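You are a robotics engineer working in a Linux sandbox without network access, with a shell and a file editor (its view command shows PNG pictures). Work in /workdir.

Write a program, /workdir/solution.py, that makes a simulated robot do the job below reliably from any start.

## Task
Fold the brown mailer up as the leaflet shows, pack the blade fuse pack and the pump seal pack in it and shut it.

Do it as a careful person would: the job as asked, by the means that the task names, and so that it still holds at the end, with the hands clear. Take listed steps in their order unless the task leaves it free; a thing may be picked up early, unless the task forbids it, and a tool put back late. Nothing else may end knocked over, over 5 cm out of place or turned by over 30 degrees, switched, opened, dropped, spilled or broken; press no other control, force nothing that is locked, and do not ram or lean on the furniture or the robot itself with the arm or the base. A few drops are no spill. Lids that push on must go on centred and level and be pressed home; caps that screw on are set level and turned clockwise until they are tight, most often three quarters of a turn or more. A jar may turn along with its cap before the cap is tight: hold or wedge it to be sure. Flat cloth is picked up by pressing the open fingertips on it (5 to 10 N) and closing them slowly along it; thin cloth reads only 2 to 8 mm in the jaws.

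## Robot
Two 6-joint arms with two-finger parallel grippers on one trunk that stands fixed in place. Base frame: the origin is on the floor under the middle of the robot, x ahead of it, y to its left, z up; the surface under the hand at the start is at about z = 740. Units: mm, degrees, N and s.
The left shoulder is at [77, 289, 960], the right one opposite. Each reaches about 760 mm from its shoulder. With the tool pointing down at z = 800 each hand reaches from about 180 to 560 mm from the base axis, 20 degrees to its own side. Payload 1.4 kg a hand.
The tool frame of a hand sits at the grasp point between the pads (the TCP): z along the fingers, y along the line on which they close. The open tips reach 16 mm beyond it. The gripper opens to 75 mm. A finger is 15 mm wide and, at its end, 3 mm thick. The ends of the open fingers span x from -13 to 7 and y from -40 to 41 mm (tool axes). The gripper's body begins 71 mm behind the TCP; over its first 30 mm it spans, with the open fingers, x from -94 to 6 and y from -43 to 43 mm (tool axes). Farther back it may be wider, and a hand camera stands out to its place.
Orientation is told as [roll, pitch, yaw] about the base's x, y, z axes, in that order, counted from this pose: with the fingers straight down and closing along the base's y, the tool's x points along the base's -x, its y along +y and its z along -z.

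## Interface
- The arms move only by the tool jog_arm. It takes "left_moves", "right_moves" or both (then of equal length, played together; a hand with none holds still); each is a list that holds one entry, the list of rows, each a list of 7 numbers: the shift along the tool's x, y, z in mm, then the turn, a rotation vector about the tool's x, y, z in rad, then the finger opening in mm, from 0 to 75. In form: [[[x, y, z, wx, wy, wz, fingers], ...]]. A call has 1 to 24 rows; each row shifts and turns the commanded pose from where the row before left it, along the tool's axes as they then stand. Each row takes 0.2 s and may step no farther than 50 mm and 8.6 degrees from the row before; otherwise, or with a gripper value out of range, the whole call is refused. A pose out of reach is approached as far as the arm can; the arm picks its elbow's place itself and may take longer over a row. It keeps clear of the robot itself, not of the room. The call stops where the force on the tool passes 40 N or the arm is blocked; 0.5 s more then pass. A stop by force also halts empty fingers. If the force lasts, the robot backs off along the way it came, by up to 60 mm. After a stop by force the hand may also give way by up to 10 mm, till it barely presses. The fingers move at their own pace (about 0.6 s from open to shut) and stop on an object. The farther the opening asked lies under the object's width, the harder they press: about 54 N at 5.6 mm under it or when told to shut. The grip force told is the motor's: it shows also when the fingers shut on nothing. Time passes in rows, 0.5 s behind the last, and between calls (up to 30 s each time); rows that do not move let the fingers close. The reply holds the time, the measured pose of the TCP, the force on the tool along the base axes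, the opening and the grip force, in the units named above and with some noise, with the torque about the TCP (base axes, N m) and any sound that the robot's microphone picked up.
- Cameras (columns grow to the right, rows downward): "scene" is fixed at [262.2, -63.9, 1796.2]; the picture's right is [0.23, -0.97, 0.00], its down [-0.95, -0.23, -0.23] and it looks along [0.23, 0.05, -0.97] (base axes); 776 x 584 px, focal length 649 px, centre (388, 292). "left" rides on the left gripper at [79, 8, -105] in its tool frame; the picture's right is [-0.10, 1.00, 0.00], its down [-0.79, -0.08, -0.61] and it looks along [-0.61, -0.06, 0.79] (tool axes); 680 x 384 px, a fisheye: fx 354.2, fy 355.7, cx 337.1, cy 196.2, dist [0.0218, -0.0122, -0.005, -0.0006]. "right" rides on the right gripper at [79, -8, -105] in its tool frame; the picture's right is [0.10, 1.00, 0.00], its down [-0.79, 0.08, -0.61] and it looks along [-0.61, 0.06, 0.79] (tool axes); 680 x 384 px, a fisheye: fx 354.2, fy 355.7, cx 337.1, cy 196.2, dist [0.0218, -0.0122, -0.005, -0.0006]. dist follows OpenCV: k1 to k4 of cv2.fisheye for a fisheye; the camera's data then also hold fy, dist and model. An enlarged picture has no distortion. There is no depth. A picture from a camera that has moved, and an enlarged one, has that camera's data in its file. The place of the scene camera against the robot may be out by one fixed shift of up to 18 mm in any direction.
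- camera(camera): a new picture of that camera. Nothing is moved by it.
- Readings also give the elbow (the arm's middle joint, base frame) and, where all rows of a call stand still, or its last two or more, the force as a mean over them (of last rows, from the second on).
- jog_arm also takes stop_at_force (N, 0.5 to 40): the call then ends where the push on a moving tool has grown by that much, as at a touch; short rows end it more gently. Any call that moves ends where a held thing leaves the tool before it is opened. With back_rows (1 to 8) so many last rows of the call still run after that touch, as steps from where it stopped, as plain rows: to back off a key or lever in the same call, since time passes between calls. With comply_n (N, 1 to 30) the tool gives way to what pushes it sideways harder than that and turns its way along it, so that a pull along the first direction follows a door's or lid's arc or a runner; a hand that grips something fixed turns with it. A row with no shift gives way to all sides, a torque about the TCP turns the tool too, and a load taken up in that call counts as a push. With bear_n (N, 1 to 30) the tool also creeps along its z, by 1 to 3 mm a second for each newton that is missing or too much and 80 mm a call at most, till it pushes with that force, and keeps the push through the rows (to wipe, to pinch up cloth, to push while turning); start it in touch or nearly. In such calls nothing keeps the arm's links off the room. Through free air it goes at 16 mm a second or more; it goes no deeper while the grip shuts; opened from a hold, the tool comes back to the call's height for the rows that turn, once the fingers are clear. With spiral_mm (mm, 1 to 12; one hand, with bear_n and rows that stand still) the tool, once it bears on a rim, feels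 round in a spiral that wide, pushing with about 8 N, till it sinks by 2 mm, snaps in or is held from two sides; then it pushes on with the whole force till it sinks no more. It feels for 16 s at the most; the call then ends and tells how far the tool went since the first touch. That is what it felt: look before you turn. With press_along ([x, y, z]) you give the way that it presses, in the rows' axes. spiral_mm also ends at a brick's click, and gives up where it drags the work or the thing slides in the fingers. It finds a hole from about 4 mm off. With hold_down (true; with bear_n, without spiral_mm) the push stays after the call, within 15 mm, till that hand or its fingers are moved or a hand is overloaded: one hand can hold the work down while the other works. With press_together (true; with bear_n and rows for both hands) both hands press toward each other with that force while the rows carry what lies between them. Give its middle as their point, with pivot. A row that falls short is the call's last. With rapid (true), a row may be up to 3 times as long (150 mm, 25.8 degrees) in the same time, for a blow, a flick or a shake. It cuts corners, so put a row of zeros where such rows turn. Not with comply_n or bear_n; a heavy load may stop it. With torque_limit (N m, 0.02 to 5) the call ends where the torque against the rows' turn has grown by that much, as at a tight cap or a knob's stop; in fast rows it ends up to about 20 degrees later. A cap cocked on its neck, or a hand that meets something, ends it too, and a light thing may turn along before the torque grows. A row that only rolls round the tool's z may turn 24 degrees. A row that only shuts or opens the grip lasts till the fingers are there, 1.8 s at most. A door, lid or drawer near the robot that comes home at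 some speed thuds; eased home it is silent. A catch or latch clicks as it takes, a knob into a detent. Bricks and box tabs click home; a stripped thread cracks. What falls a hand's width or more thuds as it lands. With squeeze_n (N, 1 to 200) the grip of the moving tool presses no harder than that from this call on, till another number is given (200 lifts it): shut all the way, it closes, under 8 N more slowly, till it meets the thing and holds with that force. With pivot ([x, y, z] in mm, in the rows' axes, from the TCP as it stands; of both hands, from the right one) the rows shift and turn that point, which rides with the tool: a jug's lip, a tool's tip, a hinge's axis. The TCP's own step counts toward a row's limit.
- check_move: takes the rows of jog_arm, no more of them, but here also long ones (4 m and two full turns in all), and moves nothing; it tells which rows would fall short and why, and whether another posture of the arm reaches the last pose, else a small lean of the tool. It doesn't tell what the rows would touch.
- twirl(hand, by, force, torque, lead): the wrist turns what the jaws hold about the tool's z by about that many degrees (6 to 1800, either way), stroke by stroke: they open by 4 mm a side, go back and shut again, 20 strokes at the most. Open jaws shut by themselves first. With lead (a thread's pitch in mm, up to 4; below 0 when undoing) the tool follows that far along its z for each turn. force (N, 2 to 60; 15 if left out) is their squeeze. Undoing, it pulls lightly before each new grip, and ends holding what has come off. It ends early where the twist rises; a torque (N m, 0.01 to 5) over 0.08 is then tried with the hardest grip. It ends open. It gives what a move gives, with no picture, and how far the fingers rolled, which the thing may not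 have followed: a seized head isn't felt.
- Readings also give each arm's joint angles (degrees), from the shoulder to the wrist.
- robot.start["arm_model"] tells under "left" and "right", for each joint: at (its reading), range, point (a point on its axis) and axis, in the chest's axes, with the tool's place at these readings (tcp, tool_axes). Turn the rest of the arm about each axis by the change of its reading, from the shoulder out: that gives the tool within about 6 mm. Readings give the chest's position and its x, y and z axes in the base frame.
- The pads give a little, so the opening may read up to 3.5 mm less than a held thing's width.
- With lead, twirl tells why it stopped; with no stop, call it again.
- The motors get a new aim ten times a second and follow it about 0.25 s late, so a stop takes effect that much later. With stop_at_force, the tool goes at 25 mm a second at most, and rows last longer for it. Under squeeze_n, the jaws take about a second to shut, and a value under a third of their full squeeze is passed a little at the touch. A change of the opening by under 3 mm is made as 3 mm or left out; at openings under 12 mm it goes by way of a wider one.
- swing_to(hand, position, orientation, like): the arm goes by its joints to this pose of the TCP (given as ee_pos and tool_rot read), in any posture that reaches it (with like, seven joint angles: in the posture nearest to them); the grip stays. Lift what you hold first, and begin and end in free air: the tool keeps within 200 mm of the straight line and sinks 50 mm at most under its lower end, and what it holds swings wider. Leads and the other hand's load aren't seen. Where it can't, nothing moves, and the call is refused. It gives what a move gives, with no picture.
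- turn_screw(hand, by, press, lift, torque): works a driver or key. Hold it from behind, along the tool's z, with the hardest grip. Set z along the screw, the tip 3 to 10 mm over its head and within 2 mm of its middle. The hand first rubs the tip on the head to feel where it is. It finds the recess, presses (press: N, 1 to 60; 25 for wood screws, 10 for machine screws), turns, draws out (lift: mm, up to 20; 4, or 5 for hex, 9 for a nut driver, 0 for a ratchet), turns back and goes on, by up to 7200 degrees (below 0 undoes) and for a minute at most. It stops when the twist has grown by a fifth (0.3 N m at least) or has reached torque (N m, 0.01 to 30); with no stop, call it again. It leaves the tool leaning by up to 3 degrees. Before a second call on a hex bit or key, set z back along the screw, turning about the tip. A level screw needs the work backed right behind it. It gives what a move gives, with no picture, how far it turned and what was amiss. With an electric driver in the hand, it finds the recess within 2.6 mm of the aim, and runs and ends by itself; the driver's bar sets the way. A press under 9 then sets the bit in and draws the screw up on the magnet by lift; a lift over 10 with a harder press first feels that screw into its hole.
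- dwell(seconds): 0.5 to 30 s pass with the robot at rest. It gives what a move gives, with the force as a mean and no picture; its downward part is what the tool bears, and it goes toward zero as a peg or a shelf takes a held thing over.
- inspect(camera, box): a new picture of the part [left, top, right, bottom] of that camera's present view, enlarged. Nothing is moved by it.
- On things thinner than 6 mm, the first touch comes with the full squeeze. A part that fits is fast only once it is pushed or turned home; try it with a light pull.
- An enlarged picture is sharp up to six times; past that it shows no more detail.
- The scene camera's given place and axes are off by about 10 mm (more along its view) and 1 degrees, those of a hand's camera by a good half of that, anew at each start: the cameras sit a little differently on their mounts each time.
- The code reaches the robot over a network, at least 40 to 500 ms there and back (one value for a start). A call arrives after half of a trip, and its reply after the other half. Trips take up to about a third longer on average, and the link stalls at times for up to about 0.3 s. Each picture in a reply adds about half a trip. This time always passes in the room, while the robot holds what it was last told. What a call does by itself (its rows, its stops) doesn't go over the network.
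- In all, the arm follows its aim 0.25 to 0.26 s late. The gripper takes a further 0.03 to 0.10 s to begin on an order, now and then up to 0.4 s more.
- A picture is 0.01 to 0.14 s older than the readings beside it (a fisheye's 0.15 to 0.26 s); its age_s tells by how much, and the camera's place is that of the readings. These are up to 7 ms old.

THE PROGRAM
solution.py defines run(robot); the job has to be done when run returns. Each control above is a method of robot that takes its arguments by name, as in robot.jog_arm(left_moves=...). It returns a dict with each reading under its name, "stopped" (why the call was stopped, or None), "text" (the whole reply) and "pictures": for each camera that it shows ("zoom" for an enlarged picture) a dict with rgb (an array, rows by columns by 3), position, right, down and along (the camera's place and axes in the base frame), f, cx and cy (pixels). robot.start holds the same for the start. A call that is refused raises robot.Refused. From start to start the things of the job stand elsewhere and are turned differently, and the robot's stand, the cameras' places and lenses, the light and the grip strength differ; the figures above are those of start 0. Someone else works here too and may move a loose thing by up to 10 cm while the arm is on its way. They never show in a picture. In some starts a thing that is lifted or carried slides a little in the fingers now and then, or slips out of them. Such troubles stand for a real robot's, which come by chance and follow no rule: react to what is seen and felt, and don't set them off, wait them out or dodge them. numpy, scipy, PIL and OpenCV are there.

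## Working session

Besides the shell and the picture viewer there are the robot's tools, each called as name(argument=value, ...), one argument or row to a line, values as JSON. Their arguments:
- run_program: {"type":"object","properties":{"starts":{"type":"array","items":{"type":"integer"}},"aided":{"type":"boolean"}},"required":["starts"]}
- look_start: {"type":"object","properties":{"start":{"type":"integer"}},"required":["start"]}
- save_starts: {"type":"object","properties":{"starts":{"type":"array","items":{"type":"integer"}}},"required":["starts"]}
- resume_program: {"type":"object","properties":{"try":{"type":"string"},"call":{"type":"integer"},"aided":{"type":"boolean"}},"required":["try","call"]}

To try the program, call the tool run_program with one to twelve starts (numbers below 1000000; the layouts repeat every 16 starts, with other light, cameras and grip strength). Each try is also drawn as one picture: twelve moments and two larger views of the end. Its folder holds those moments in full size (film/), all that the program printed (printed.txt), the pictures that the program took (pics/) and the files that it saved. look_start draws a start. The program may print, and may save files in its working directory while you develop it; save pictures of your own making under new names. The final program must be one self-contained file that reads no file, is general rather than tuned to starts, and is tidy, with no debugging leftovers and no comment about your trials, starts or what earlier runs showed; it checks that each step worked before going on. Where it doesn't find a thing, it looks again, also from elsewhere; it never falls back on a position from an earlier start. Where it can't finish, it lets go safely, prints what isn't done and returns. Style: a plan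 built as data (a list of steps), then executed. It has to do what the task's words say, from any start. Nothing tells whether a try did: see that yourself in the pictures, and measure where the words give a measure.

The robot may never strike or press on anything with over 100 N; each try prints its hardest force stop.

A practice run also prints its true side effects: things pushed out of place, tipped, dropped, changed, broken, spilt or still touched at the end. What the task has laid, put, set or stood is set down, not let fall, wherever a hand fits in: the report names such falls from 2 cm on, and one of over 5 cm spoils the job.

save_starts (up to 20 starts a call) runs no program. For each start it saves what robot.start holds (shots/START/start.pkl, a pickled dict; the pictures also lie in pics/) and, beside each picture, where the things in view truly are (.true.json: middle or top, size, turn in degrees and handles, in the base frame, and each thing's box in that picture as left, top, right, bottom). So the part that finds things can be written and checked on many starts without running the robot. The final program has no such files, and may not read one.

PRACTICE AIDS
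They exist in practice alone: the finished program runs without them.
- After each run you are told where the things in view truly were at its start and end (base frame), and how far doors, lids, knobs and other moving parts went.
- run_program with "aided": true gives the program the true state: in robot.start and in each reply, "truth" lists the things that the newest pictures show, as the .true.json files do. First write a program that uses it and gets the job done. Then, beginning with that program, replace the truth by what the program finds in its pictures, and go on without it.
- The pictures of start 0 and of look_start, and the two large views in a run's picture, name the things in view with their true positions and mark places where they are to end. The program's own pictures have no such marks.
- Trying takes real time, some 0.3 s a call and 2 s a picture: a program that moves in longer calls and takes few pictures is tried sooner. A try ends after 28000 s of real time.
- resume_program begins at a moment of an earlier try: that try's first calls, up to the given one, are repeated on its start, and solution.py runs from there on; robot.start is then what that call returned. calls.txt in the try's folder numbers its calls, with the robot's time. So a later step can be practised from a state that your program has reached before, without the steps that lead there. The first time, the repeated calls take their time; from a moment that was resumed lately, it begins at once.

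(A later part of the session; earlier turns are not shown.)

```bash
cd /workdir; ls; ls dev
```

```text
__pycache__
dev
old
pics
runs
shots
solution.py
start0
arm.py
build.sh
clr.py
core.py
dbg.py
exp.py
fake.py
flatfit.py
kin.py
mk.sh
model.py
mont.py
p1_geom.py
p2_arm.py
p3_mailer.py
p4_vision.py
p5_base.py
x1.py
x2.py
x3.py
x4.py
x5.py
x6.py
x7.py
x8.py
xs.py
```

```bash
cd /workdir/dev; cat p1_geom.py p2_arm.py p3_mailer.py
```

```text
"""Fold a flat mailer into a box, pack two small packs in it and shut it, with two soft arms.

Work is planned in the mailer's frame: u along the box to the right, v toward the lid, w up, from the
middle of its floor. Moves are written for the right hand and mirrored for the left one.
"""
import cv2
import numpy as np
from scipy.optimize import least_squares
from scipy.spatial.transform import Rotation

TABLE = 740.0
UP = np.array([0.0, 0.0, 1.0])
SIDE = {'left': -1, 'right': 1}
OTHER = {'left': 'right', 'right': 'left'}


class Failed(Exception):
    """A step did not work."""


# ---------------------------------------------------------------- geometry

def vec(*parts):
    return np.array(parts, float)


def unit(v):
    return np.asarray(v, float) / np.linalg.norm(v)


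def rot(v):
    return Rotation.from_rotvec(v).as_matrix()


def rotvec(R):
    return Rotation.from_matrix(R).as_rotvec()


def rotz(degrees):
    return rot(UP * np.radians(degrees))


def cos(degrees):
    return np.cos(np.radians(degrees))


def sin(degrees):
    return np.sin(np.radians(degrees))


def attitude(side, roll, out=0.0, forward=0.0):
    """Tool axes in the mailer's frame. The tool points down; at roll 0 it closes along u with its camera
    toward the robot, at roll 90 along v with its camera outward. It then leans outward and toward the robot."""
    down = np.array([[0.0, -1, 0], [-1, 0, 0], [0, 0, -1]])
    R = rot(np.radians([forward, out, 0])) @ rotz(roll) @ down
    return np.diag([side, 1, 1]) @ R @ np.diag([1, side, 1])


# ---------------------------------------------------------------- the arms

LIMITS = np.array([[-148, 173], [-88, 118], [2, 175], [-88, 88], [2, 178], [-118, 118]], float)
UPPER_ARM, FOREARM, WRIST_LINK, ELBOW_BEND = 264.0, 252.2, 74.0, np.radians(13.75)
WRIST = vec(-44, 0, -166)
STIFFNESS = np.radians([80, 80, 80, 10, 10, 10])    # N m per degree
FRICTION = vec(0.33, 1.25, 0.85, 0.9, 0.65, 0.6)    # degrees by which a moving joint trails its command
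DROOP = vec(0, -0.08, -0.2, 0.05, 0, 0)
SAG = vec(0, 0.06, 0.1, 0.25, 0.3, 0)               # degrees per N m that the readings do not show
SLACK = vec(0.2, 0.04, 0, 0.02, 0.08, 0.07)
ROW_TIME = 0.2
CHEST = 170, 875                                    # the robot's chest fills what is behind this x and under this z
HULL = np.array([(0, 0, 16)] + [(x, y, z) for x, half, z in ((6, 60, -50), (-94, 45, -60), (100, 22, -98), (100, 22, -125),
                                                             (-44, 35, -170)) for y in (-half, half)], float)


def forward_kinematics(side, q):
    """TCP, tool axes, and each joint's axis and a point on it."""
    q1, q2, q3, q4, q5, q6 = np.radians(q)
    out = vec(np.cos(q1), side * np.sin(q1), 0)
    across = vec(-out[1], out[0], 0)

    def way(a):
        return out * np.sin(a) + UP * np.cos(a)

    foot = vec(60, -300 * side, 960)
    shoulder = foot + 20 * out
    elbow = shoulder + UPPER_ARM * way(q2)
    knuckle = elbow + FOREARM * way(q2 + q3 - ELBOW_BEND)
    link, normal = way(q2 + q3 + q4), way(q2 + q3 + q4 - np.pi / 2)
    wrist = knuckle + WRIST_LINK * link
    z = link * np.sin(q5) + side * across * np.cos(q5)
    x = -normal * np.cos(q6) - side * np.cross(z, normal) * np.sin(q6)
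    R = np.c_[x, np.cross(z, x), z]
    axes = np.array([side * UP, across, across, across, -side * normal, side * z])
    return wrist - R @ WRIST, R, axes, np.array([foot, shoulder, elbow, knuckle, wrist, wrist])


def inverse_kinematics(side, p, R):
    """Joint angles, and their least margin to a limit in degrees (below zero: out of reach)."""
    v = p + R @ WRIST - vec(60, -300 * side, 960)
    out = unit([v[0], v[1], 0])
    z = R[:, 2]
    a = np.arctan2(z @ out, z[2]) % (2 * np.pi)
    link, normal = out * np.sin(a) + UP * np.cos(a), UP * np.sin(a) - out * np.cos(a)
    q5 = np.arctan2(z @ link, side * z @ np.cross(UP, out))
    q6 = np.arctan2(-side * R[:, 0] @ np.cross(z, normal), -R[:, 0] @ normal)
    w = v - 20 * out - WRIST_LINK * link
    reach = np.hypot(w @ out, w[2])
    bend = np.arccos(np.clip((reach ** 2 - UPPER_ARM ** 2 - FOREARM ** 2) / (2 * UPPER_ARM * FOREARM), -1, 1))
    q2 = np.arctan2(w @ out, w[2]) % (2 * np.pi)
    q2 -= np.arctan2(FOREARM * np.sin(bend), UPPER_ARM + FOREARM * np.cos(bend))
    q3 = bend + ELBOW_BEND
    q = np.degrees([side * np.arctan2(v[1], v[0]), q2, q3, a - q2 - q3, q5, q6])
    return q, min((q - LIMITS[:, 0]).min(), (LIMITS[:, 1] - q).min(), (505 - reach) / 2)


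def levers(side, q, point):
    """Joint torques in N m for each newton along the base's axes at a point of the tool."""
    p, R, axes, origins = forward_kinematics(side, q)
    return np.cross(axes, (p + R @ point - origins) / 1000)


def weight_torques(side, q):
    p, R, axes, at = forward_kinematics(side, q)
    masses = ((1.2, (at[1] + at[2]) / 2, 2), (1.0, (at[2] + at[3]) / 2, 3), (0.45, at[3], 3), (0.4, at[4], 4),
              (0.75, p + R @ vec(-44, 0, -90), 6))
    torques = np.zeros(6)
    for mass, centre, joints in masses:
        torques[:joints] -= 9.81 * mass * np.cross(axes, (centre - at) / 1000)[:joints, 2]
    return torques


class Aim:
    """Where a fingertip is to be in the base frame, and the force it is to exert there.
    finger: -1 or 1 for the tip on that side of the tool's y, 0 for the middle between the tips."""

    def __init__(self, tip, R, gap, finger=0, push=(0, 0, 0), pace=150.0):
        self.tip, self.R, self.gap, self.finger, self.pace = np.array(tip, float), R, gap, finger, pace
        self.push = np.array(push, float)

    @property
    def point(self):
        return vec(1, self.finger * self.gap / 2, 16)

    @property
    def tcp(self):
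        return self.tip - self.R @ self.point

    def margin(self, side):
        """How freely the arm takes this pose: below zero it meets a joint's limit or the robot's chest."""
        hull = self.tcp + HULL @ self.R.T
        clear = np.maximum(hull[:, 0] - CHEST[0], hull[:, 2] - CHEST[1]).min()
        q, slack = inverse_kinematics(side, self.tcp, self.R)
        return min(slack, q[4] - 12, clear / 3)

    def by_finger(self, finger):
        shift = self.R[:, 1] * (finger - self.finger) * self.gap / 2
        return Aim(self.tip + shift, self.R, self.gap, finger, self.push, self.pace)

    def rows_to(self, goal):
        start = self.by_finger(goal.finger)
        step = goal.pace * ROW_TIME
        turn = np.linalg.norm(rotvec(start.R.T @ goal.R))
        load = np.linalg.norm((goal.push - start.push) * vec(1, 1, 0.3))
        return int(np.ceil(max(1, np.linalg.norm(goal.tip - start.tip) / step, turn / min(0.13, step / 70), load / 1.2,
                               abs(goal.gap - start.gap) / 20 * abs(goal.finger))))

    def toward(self, goal, rows):
        start = self.by_finger(goal.finger)
        turn = rotvec(start.R.T @ goal.R)
        for t in np.arange(1, rows + 1) / rows:
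            yield Aim(start.tip + t * (goal.tip - start.tip), start.R @ rot(t * turn),
                      start.gap + t * (goal.gap - start.gap), goal.finger,
                      start.push + t * (goal.push - start.push), goal.pace)


class Hand:
    """One arm, with what is known of the difference between its readings and its true pose."""

    def __init__(self, name, reply):
        self.name, self.side = name, SIDE[name]
        self.offset, self.sag, self.slack, self.heading = np.zeros(6), SAG, SLACK, np.zeros(6)
        self.read(reply)
        self.opening = float(min(75, self.width))
        self.command = self.reading
        self.aim = self.here()
        place, axes = camera_pose(reply['pictures'][name])
        p, R = self.reading
        self.lens = self.mount = R.T @ (place - p), rot(rotvec(R.T @ axes))

    def read(self, reply):
        R = Rotation.from_euler('xyz', reply[self.name + '_tool_rot'], degrees=True).as_matrix()
        self.reading = np.array(reply[self.name + '_ee_pos'], float), R @ np.diag([-1.0, 1, -1])
        self.q = inverse_kinematics(self.side, *self.reading)[0]
        self.width = reply[self.name + '_finger_gap']

    def flex(self, q, heading):
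        return self.offset + self.sag * weight_torques(self.side, q) - self.slack * heading

    def pose(self):
        return forward_kinematics(self.side, self.q + self.flex(self.q, self.heading))[:2]

    def here(self, finger=0):
        p, R = self.pose()
        return Aim(p + R @ vec(1, 0, 16), R, self.opening).by_finger(finger)

    def camera(self):
        p, R = self.pose()
        return p + R @ self.lens[0], R @ self.lens[1]

    def felt(self):
        """The force that the fingertip exerts, from how far the joints give way."""
        lag = inverse_kinematics(self.side, *self.command)[0] - self.q - DROOP - FRICTION * self.heading
        J = levers(self.side, self.q, self.aim.point) / (STIFFNESS * FRICTION)[:, None]
        return np.linalg.lstsq(J, lag / FRICTION, rcond=None)[0]

    def commands(self, aims):
        """For each aim the pose to command: ahead of it by the joints' friction and by their give under its push."""
        before = inverse_kinematics(self.side, self.aim.tcp, self.aim.R)[0]
        load = levers(self.side, before, self.aim.point) @ self.aim.push
        heading, opening = self.heading, self.opening
        for k, aim in enumerate(aims):
            q = inverse_kinematics(self.side, aim.tcp, aim.R)[0]
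            torque = levers(self.side, q, aim.point) @ aim.push
            travel = q - (before if k else self.q + self.flex(self.q, heading))
            heading = np.where(np.abs(torque - load) > 0.03, np.sign(torque - load), heading)
            heading = np.where(np.abs(travel) > (0.015 if k else 0.12), np.sign(travel), heading)
            before, load = q, torque
            q = q - self.flex(q, heading) + DROOP + FRICTION * heading + torque / STIFFNESS
            final = aims[-1].gap
            if abs(aim.gap - opening) >= 3 and (aim.gap == final or abs(aim.gap - final) >= 3):
                opening = float(aim.gap)
            yield forward_kinematics(self.side, q)[:2], aim, heading, opening


def jog_rows(start, goal, opening, count):
    (p0, R0), (p1, R1) = start, goal
    shift, turn = R0.T @ (p1 - p0) / count, rotvec(R0.T @ R1) / count
    return [[*map(float, rot(-k * turn) @ shift), *map(float, turn), opening] for k in range(count)]


def jog_count(start, goal):
    (p0, R0), (p1, R1) = start, goal
    return int(np.ceil(max(np.linalg.norm(p1 - p0) / 48, np.linalg.norm(rotvec(R0.T @ R1)) / 0.145, 1)))


class Rig:
    """Both arms and the cameras."""

    def __init__(self, robot):
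        self.robot = robot
        self.hands = {name: Hand(name, robot.start) for name in SIDE}
        self.heard = ''

    def take(self, reply):
        for hand in self.hands.values():
            hand.read(reply)
        self.heard += reply['text']
        return reply

    def move(self, paths, **options):
        """Lead each hand through its list of aims, both in step. False if the robot stopped on the way."""
        aims = {name: [self.hands[name].aim] for name in paths}
        for k in range(max(map(len, paths.values()))):
            goals = {name: path[min(k, len(path) - 1)] for name, path in paths.items()}
            rows = max(aims[name][-1].rows_to(goal) for name, goal in goals.items())
            for name, goal in goals.items():
                aims[name] += aims[name][-1].toward(goal, rows)
        steps = list(zip(*[self.hands[name].commands(aims[name][1:]) for name in paths]))
        hands = [self.hands[name] for name in paths]
        while steps:
            rows = {hand.name: [] for hand in hands}
            while steps:
                count = max(jog_count(hand.command, step[0]) for hand, step in zip(hands, steps[0]))
                if len(rows[hands[0].name]) + count > 24:
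                    break
                for hand, step in zip(hands, steps.pop(0)):
                    rows[hand.name] += jog_rows(hand.command, step[0], step[3], count)
                    hand.command, hand.aim, hand.heading, hand.opening = step
            reply = self.take(self.robot.jog_arm(**{name + '_moves': [r] for name, r in rows.items()}, **options))
            if reply['stopped'] or 'out of reach' in reply['text']:
                for hand in hands:
                    if reply['stopped'] or f'{hand.name} hand out of reach' in reply['text']:
                        self.restart(hand, reply)
                return False
        return True

    def restart(self, hand, reply):
        """Go on from where the hand is, after a move that did not run as commanded."""
        hand.command = hand.reading
        if not reply['stopped']:
            try:
                self.take(self.robot.swing_to(hand=hand.name, position=reply[hand.name + '_ee_pos'],
                                              orientation=reply[hand.name + '_tool_rot'],
                                              like=reply[hand.name + '_joint angles']))
            except self.robot.Refused:
                pass
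        hand.aim = hand.here()

    def wait(self, seconds):
        self.take(self.robot.dwell(seconds=seconds))

    def picture(self, camera):
        return self.robot.camera(camera=camera)['pictures'][camera]



# ---------------------------------------------------------------- the mailer

CARD = 2.7


def mirrored(outline):
    return [(-u, v) for u, v in outline[::-1]]


def symmetric(half):
    return half + mirrored(half)


def lay_out_panels():
    """name: (parent, a point on the crease, the crease's axis, the outline when flat)."""
    ear = [(95, 59.6), (143.5, 59.6), (147.6, 63.8), (147.6, 101.3), (122.8, 115.5), (95, 117.4)]
    panels = {
        'floor': (None, None, None, symmetric([(98.3, -56.5), (98.3, 56.5)])),
        'front': ('floor', (0, -56.5), (-1, 0), symmetric(
            [(0, -108.7), (5.7, -110.2), (9.5, -114.2), (11.5, -119.5), (95.8, -119.5), (95.8, -56.5)])[:-1]),
        'back': ('floor', (0, 56.5), (1, 0), symmetric([(95.8, 56.5), (95.8, 120)])),
        'lid': ('back', (0, 119.6), (1, 0), symmetric([(87.8, 119.6), (87.8, 229.2)])),
        'tuck': ('lid', (0, 229.2), (1, 0), symmetric(
            [(82.2, 229.2), (82.2, 263.6), (80.8, 270.5), (75.5, 278.4), (68.5, 282.9), (61.5, 284.4)])),
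    }
    flaps = (
        ('front ear', 'front', 95, [(u, -v) for u, v in ear[::-1]]),
        ('back ear', 'back', 95, ear),
        ('wing', 'lid', 86.8, [(86.8, 121.8), (96.2, 123), (104, 126.2), (113.2, 132.5), (123, 142.2), (132.4, 154.2),
                               (140.8, 168), (140.8, 202.8), (86.8, 222.4)]),
        ('outer', 'floor', 98.3, [(98.3, -56.7), (104.5, -58.2), (162.3, -58.2), (162.3, 58.2), (104.5, 58.2),
                                  (98.3, 56.7)]),
        ('top', 'outer', 161.3, [(161.3, -54), (168.1, -54), (168.1, 54), (161.3, 54)]),
        ('inner', 'top', 168.1, [(168.1, -53.8), (229.7, -50.8), (229.7, -41), (232.6, -38.4), (232.6, -20.8),
                                 (229.7, -18), (229.7, 18), (232.6, 20.8), (232.6, 38.4), (229.7, 41), (229.7, 50.8),
                                 (168.1, 53.8)]),
    )
    for name, side in SIDE.items():
        for flap, parent, crease, outline in flaps:
            panels[f'{name} {flap}'] = (parent if parent in panels else f'{name} {parent}', (crease * side, 0),
                                        (0, -side), outline if side > 0 else mirrored(outline))
    return panels


PANELS = lay_out_panels()


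def panel_frames(angles):
    """For each panel the turn and shift that take it from the flat blank to where these crease angles put it."""
    frames = {'floor': (np.eye(3), np.zeros(3))}
    for name, (parent, point, axis, _) in PANELS.items():
        if parent:
            R, t = frames[parent]
            fold, crease = rot(np.radians(angles.get(name, 0)) * vec(*axis, 0)), vec(*point, CARD / 2)
            frames[name] = R @ fold, t + R @ (crease - fold @ crease)
    return frames


# ---------------------------------------------------------------- cameras

def camera_pose(picture):
    return np.array(picture['position'], float), np.c_[picture['right'], picture['down'], picture['along']]


def project(picture, points):
    """Pixels of points given in the camera's frame."""
    x, y, z = np.moveaxis(points, -1, 0)
    if picture.get('model') == 'fisheye':
        radius = np.hypot(x, y) + 1e-9
        angle = np.arctan2(radius, z)
        scale = angle * np.polyval([*picture['dist'][::-1], 1], np.minimum(angle, 1.3) ** 2) / radius
    else:
        scale = 1 / np.maximum(z, 1e-3)
    return np.stack([picture['cx'] + picture['f'] * x * scale,
                     picture['cy'] + picture.get('fy', picture['f']) * y * scale], -1)
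```

```bash
cd /workdir/dev; cat p4_vision.py p5_base.py
```

```text
# ---------------------------------------------------------------- seeing the flat blank

def flat_rim():
    """Points on the outline of the flat blank, and the outward direction at each."""
    outlines = [np.float32(panel[3]) for panel in PANELS.values()]
    points, normals = [], []
    for outline in outlines:
        for a, b in zip(outline, np.roll(outline, -1, 0)):
            length = np.linalg.norm(b - a)
            out, count = vec(b[1] - a[1], a[0] - b[0]) / length, int(np.ceil(length / 5))
            for t in (np.arange(count) + 0.5) / count if length > 4 else ():
                p = a + (b - a) * t
                if all(cv2.pointPolygonTest(other, tuple(map(float, p + out * d)), False) < 0
                       for other in outlines for d in (2, 5, 9)):
                    points.append([*p, CARD])
                    normals.append([*out, 0])
    return np.array(points), np.array(normals)


RIM, RIM_OUT = flat_rim()


def fit_flat(picture, place, axes):
    """Refine a camera's pose in the mailer's frame on the flat blank's outline; also the count of points that fit."""
    image = cv2.GaussianBlur(picture['rgb'].astype('f'), (0, 0), 0.7)
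    brown, light = image[..., 0] - image[..., 2], image.mean(2)
    for reach in (45, 30, 18, 10, 6, 4, 3):
        seen = project(picture, (RIM - place) @ axes)
        along = project(picture, (RIM + np.cross(UP, RIM_OUT) - place) @ axes) - seen
        out = np.c_[-along[:, 1], along[:, 0]] / np.linalg.norm(along, axis=1, keepdims=True)
        steps = np.arange(-reach - 5, reach + 5.1, 0.5)
        x, y = np.moveaxis((seen[:, None] + steps[:, None] * out[:, None]).astype('f'), -1, 0)
        colour, lit = cv2.remap(brown, x, y, 1, borderValue=np.nan), cv2.remap(light, x, y, 1) > 70
        drop = np.nan_to_num((colour[:, 8:-12] - colour[:, 12:-8]) * lit[:, 20:] * lit[:, :-20])
        steps = steps[10:-10]
        best = np.argmax(drop * (1 - 0.3 * np.abs(steps) / reach), 1)
        found = np.flatnonzero((drop[np.arange(len(best)), best] > 10) & (best > 0) & (best < len(steps) - 1))
        if len(found) < 30:
            return place, axes, 0
        a, b, c = (drop[found, best[found] + k] for k in (-1, 0, 1))
        shift = steps[best[found]] + 0.25 * np.clip((a - c) / (a - 2 * b + c - 1e-6), -1, 1)
        edge = seen[found] + out[found] * shift[:, None]

        def misfit(z):
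            moved = project(picture, (RIM[found] - place - z[:3]) @ rot(z[3:] / 150) @ axes)
            return np.r_[((moved - edge) * out[found]).sum(1), z * 0.01 * reach]

        fit = least_squares(misfit, np.zeros(6), loss='cauchy', f_scale=reach / 5)
        place, axes = place + fit.x[:3], rot(fit.x[3:] / 150) @ axes
    errors = np.abs(fit.fun[:-6])
    return place, axes, int((errors < 1).sum()) if np.median(errors) < 0.4 else 0


def finger_tips(images, count):
    """Pixels of the fingertips: the tops of what is dark in all of these pictures."""
    left, top, zoom = 170, 90, 4
    light = np.max([image.mean(2) for image in images], 0)[top:230, left:520].astype('f')
    light = cv2.resize(cv2.GaussianBlur(light, (0, 0), 0.6), None, fx=zoom, fy=zoom, interpolation=cv2.INTER_CUBIC)
    level = cv2.threshold(np.clip(light, 0, 255).astype(np.uint8), 0, 255, cv2.THRESH_OTSU)[0]
    _, labels, stats, _ = cv2.connectedComponentsWithStats((light < level).astype(np.uint8))
    tips = []
    for label in 1 + np.argsort(-stats[1:, 4])[:count]:
        y, x = np.nonzero(labels == label)
        end = (y >= y.min() + zoom) & (y <= y.min() + 3 * zoom)
        tips.append([(x[end].mean() + 0.5) / zoom - 0.5 + left, (y.min() + 0.5) / zoom - 0.5 + top])
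    return np.array(sorted(tips))


def calibrate(hands, views, tips, origin, yaw):
    """Fit each arm's joint errors and camera mount, and the blank's pose, to views of the blank.
    views: for each hand a list of (joint angles, heading, camera place and axes in the blank's frame)."""
    corners = np.array([[6.5, -39, 16], [6.5, 39, 16], [6.5, 0, 16]])
    spread = np.r_[1, 1.5, 1.5, 2.5, 2, 3, [8] * 3, [0.5] * 3, 0.08, 0.12, 0.3, 0.5, 0.08]
    usual = np.array([np.r_[np.zeros(6), hand.mount[0], np.zeros(3), SAG[1:5], SLACK[0]] for hand in hands])
    tip = vec(1, 0, 16)

    def adopt(z):
        for hand, x in zip(hands, z[3:].reshape(len(hands), -1)):
            hand.offset, hand.lens = x[:6], (x[6:9], rot(np.radians(x[9:12])) @ hand.mount[1])
            hand.sag, hand.slack = np.r_[0, x[12:16], 0], np.r_[x[16], SLACK[1:]]

    def misfit(z):
        adopt(z)
        M, errors = rotz(z[2]), []
        for hand in hands:
            for q, heading, place, axes in views[hand.name]:
                p, R = forward_kinematics(hand.side, q + hand.flex(q, heading))[:2]
                seen = M @ axes @ hand.lens[1].T
                errors += [p + R @ tip - vec(*z[:2], TABLE) - M @ place - seen @ (tip - hand.lens[0]),
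                           3 * np.degrees(rotvec(R @ seen.T))]
        for hand in hands:
            picture, pixels = tips[hand.name]
            errors.append(2 * (project(picture, (corners - hand.lens[0]) @ hand.lens[1]) - pixels).ravel())
        return np.concatenate(errors + [(0.5 * (z[3:].reshape(usual.shape) - usual) / spread).ravel()])

    fit = least_squares(misfit, np.r_[origin[:2], yaw, usual.ravel()], loss='soft_l1', f_scale=1.5)
    adopt(fit.x)
    for hand in hands:
        hand.aim = hand.here()
    error = np.sqrt(np.mean(fit.fun[:6 * sum(map(len, views.values()))] ** 2))
    return vec(*fit.x[:2], TABLE), fit.x[2], error


# ---------------------------------------------------------------- moves in the mailer's frame

class Way:
    """A hand's path in the mailer's frame, given as for the right hand. What a waypoint omits stays as it was."""

    def __init__(self, job, name):
        self.name, self.hand, self.aims = name, job.rig.hands[name], []
        self.origin, self.M = job.origin, rotz(job.yaw)
        self.flip = vec(self.hand.side, 1, 1)

    def local(self, aim):
        return self.flip * (self.M.T @ (aim.tip - self.origin))

    def tip(self, finger=None):
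        """Where the fingertip has really got to."""
        return self.local(self.hand.here(self.hand.aim.finger if finger is None else finger * self.hand.side))

    def force(self):
        return self.flip * (self.M.T @ self.hand.felt())

    def settle(self):
        """Take the place where the fingertip rests as its aim."""
        self.hand.aim.tip = self.hand.here(self.hand.aim.finger).tip
        return self

    def arc(self, hinge, out, radius, angles, force=0.0, thrust=0.0, pace=None, lean=None, up=UP):
        """Swing the fingertip about a crease, pushing along the swing with force and toward the crease with thrust."""
        for k, angle in enumerate(angles):
            radial, ahead = cos(angle) * out + sin(angle) * up, cos(angle) * up - sin(angle) * out
            self.to(hinge + radius * radial, lean and lean(angle), push=force * ahead - thrust * radial, pace=pace)
        return self

    def to(self, tip=None, lean=None, gap=None, finger=None, push=None, pace=None, by=(0, 0, 0)):
        last = self.aims[-1] if self.aims else self.hand.aim
        last = last.by_finger(last.finger if finger is None else finger * self.hand.side)
        tip = (self.local(last) if tip is None else np.array(tip, float)) + by
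        self.aims.append(Aim(self.origin + self.M @ (self.flip * tip),
                             last.R if lean is None else self.M @ attitude(self.hand.side, *lean),
                             last.gap if gap is None else gap, last.finger,
                             last.push if push is None else self.M @ (self.flip * push), pace or last.pace))
        return self


FAST, STEADY, SLOW, CREEP = 200, 60, 25, 10    # mm/s
NONE = (0, 0, 0)
TRACE = None
SURVEY = (    # fingertip, lean and opening for the views that calibrate an arm
    ((60, -20, 110), (0, 0, 0), 75), ((30, 10, 70), (-78, 11, 0), 75), ((130, 60, 70), (-25, 42, 8), 75),
    ((150, -10, 60), (78, 45, 0), 0), ((100, -60, 60), (62, 20, 26), 0), ((70, 60, 80), (0, 9, 38), 0),
    ((30, 20, 60), (125, 35, 5), 0), ((60, 40, 90), (22, 11, -11), 75))


class Bench:
    """The hands, what is known of the mailer, and the moves that many steps share."""

    def __init__(self, robot):
        self.rig = Rig(robot)
        self.origin, self.yaw, self.angles = None, None, {}

    def way(self, name):
        return Way(self, name)

    def run(self, *ways, **options):
        paths = {way.name: way.aims for way in ways}
        for way in ways:
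            way.aims = []
        return self.rig.move(paths, **options)

    def follow(self, way, limit=2.0):
        """Go waypoint by waypoint, adding to the push what it takes to keep the fingertip on its path."""
        extra, aims, way.aims = np.zeros(3), way.aims, []
        for aim in aims:
            aim.push = aim.push + extra
            if not self.rig.move({way.name: [aim]}):
                return False
            short = aim.tip - way.hand.here(aim.finger).tip
            extra += 0.09 * short
            extra *= limit / max(limit, np.linalg.norm(extra))
            TRACE and TRACE(self, way, extra)
            if short[2] < -16:
                return False
        return True

    def park(self, *names):
        paths = {}
        for name in names:
            hand = self.rig.hands[name]
            above = vec(*hand.aim.tip[:2], max(hand.aim.tip[2], TABLE + 150))
            paths[name] = [Aim(above, hand.aim.R, hand.aim.gap, hand.aim.finger, pace=FAST),
                           Aim((280, -430 * hand.side, TABLE + 185), rotz(-90 - 25 * hand.side) @ attitude(hand.side, 0),
                               hand.aim.gap, pace=FAST)]
        self.rig.move(paths)

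    def survey(self):
        """Look at the flat blank from many sides with each hand, and calibrate the arms on it."""
        views, tips = {}, {}
        M = rotz(self.yaw)
        for name, hand in self.rig.hands.items():
            self.park(OTHER[name])
            views[name], images = [], {0: [], 75: []}
            for tip, lean, gap in SURVEY:
                aim = Aim(self.origin + rotz(-90) @ (vec(hand.side, 1, 1) * tip), rotz(-90) @ attitude(hand.side, *lean),
                          gap, pace=FAST)
                shifts = [Aim(aim.tip + (dx, -hand.side * dy, 0), aim.R, gap, pace=FAST)
                          for dx, dy in ((0, 0), (30, 0), (-30, 0), (0, 50), (60, 0), (-50, 50), (60, 60), (100, 30))]
                aim = next((shifted for shifted in shifts if shifted.margin(hand.side) > 7), None)
                if aim is None:
                    continue
                self.rig.move({name: [aim] * 4})
                picture = self.rig.picture(name)
                place, axes = hand.camera()
                place, axes, count = fit_flat(picture, M.T @ (place - self.origin), M.T @ axes)
                images[gap].append(picture.pop('rgb'))
                if count > 80:
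                    views[name].append((hand.q, hand.heading, place, axes))
            tips[name] = picture, np.r_[finger_tips(images[75], 2), finger_tips(images[0], 1)]
        self.origin, self.yaw, error = calibrate(list(self.rig.hands.values()), views, tips, self.origin, self.yaw)
        print('survey', [len(v) for v in views.values()], round(error, 2))

    def press(self, way, spot, lean, force=22, gap=0, finger=0, height=50):
        """Set a fingertip down on the card and bear on it."""
        spot = vec(*spot, 0)
        way.to(spot + UP * height, lean, gap, finger, NONE, FAST).to(spot + UP * 10, pace=STEADY).to(spot, pace=SLOW)
        self.run(way)
        self.run(way.to(way.tip() - UP * 2, push=-UP * force))

    def hook(self, way, edge, out, lean, gap=60, finger=1, height=50):
        """Set an open finger on the table beside a flat edge and draw its pad against that edge."""
        way.to(edge + 6 * out + UP * height, lean, gap, finger, NONE, FAST).to(by=UP * (8 - height), pace=STEADY)
        self.run(way.to(by=UP * -9, pace=CREEP))
        table = way.tip()[2]
        for force in (3, 6):
            self.run(way.to(edge + UP * (table - 2), push=-force * out))
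        return way.settle().tip()

    def release(self, way, height=60):
        way.to(way.tip(), push=-UP * 2).to(by=UP * 8, push=NONE, pace=SLOW).to(by=UP * (height - 8), pace=FAST)
        self.run(way)

    def drag(self, origin, yaw):
        """Slide the flat blank to this pose under a fingertip of each hand."""
        force, ways = 8, [self.way(name) for name in SIDE]
        middle = rotz(-self.yaw) @ (vec(390, 0, TABLE) - self.origin)
        middle *= min(1, 45 / np.linalg.norm(middle))
        spots = {name: middle + rotz((yaw - self.yaw) / 2) @ vec(75 * side, 0, CARD) for name, side in SIDE.items()}
        for way in ways:
            way.to(way.flip * spots[way.name] + UP * 70, None, 0, 0, NONE, FAST)
            way.aims[-1].R = rotz(-90) @ attitude(way.hand.side, 80, 25, 12)
            way.to(by=UP * -62, pace=STEADY).to(by=UP * -11, pace=SLOW)
        self.run(*ways)
        self.run(*[way.to(way.tip() - UP * 2, push=-UP * force) for way in ways])
        spots = {way.name: way.flip * way.tip() - UP * 2 for way in ways}
        paths = {name: [] for name in SIDE}
        for t in np.linspace(0, 1, 9)[1:]:
            middle = self.origin + (origin - self.origin) * vec(min(1, 2 * t), t, 0)
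            for name, path in paths.items():
                last = path[-1] if path else self.rig.hands[name].aim
                tip = middle + rotz(self.yaw + t * (yaw - self.yaw)) @ spots[name]
                path.append(Aim(tip, last.R, 0, 0, force * (0.4 * unit(tip - last.tip) - UP), STEADY))
        self.rig.move(paths)
        for _ in range(3):
            aims = {}
            for name, hand in self.rig.hands.items():
                short = (paths[name][-1].tip - hand.here().tip) * vec(1, 1, 0)
                aims[name] = [Aim(hand.aim.tip + short, hand.aim.R, 0, 0, hand.aim.push, SLOW)]
            self.rig.move(aims)
        self.origin, self.yaw = origin, yaw
        ways = [self.way(name) for name in SIDE]
        for way in ways:
            way.to(way.tip() - UP * 2, push=-UP * force).to(push=NONE).to(by=UP * 10, pace=SLOW).to(by=UP * 70, pace=FAST)
        self.run(*ways)
```

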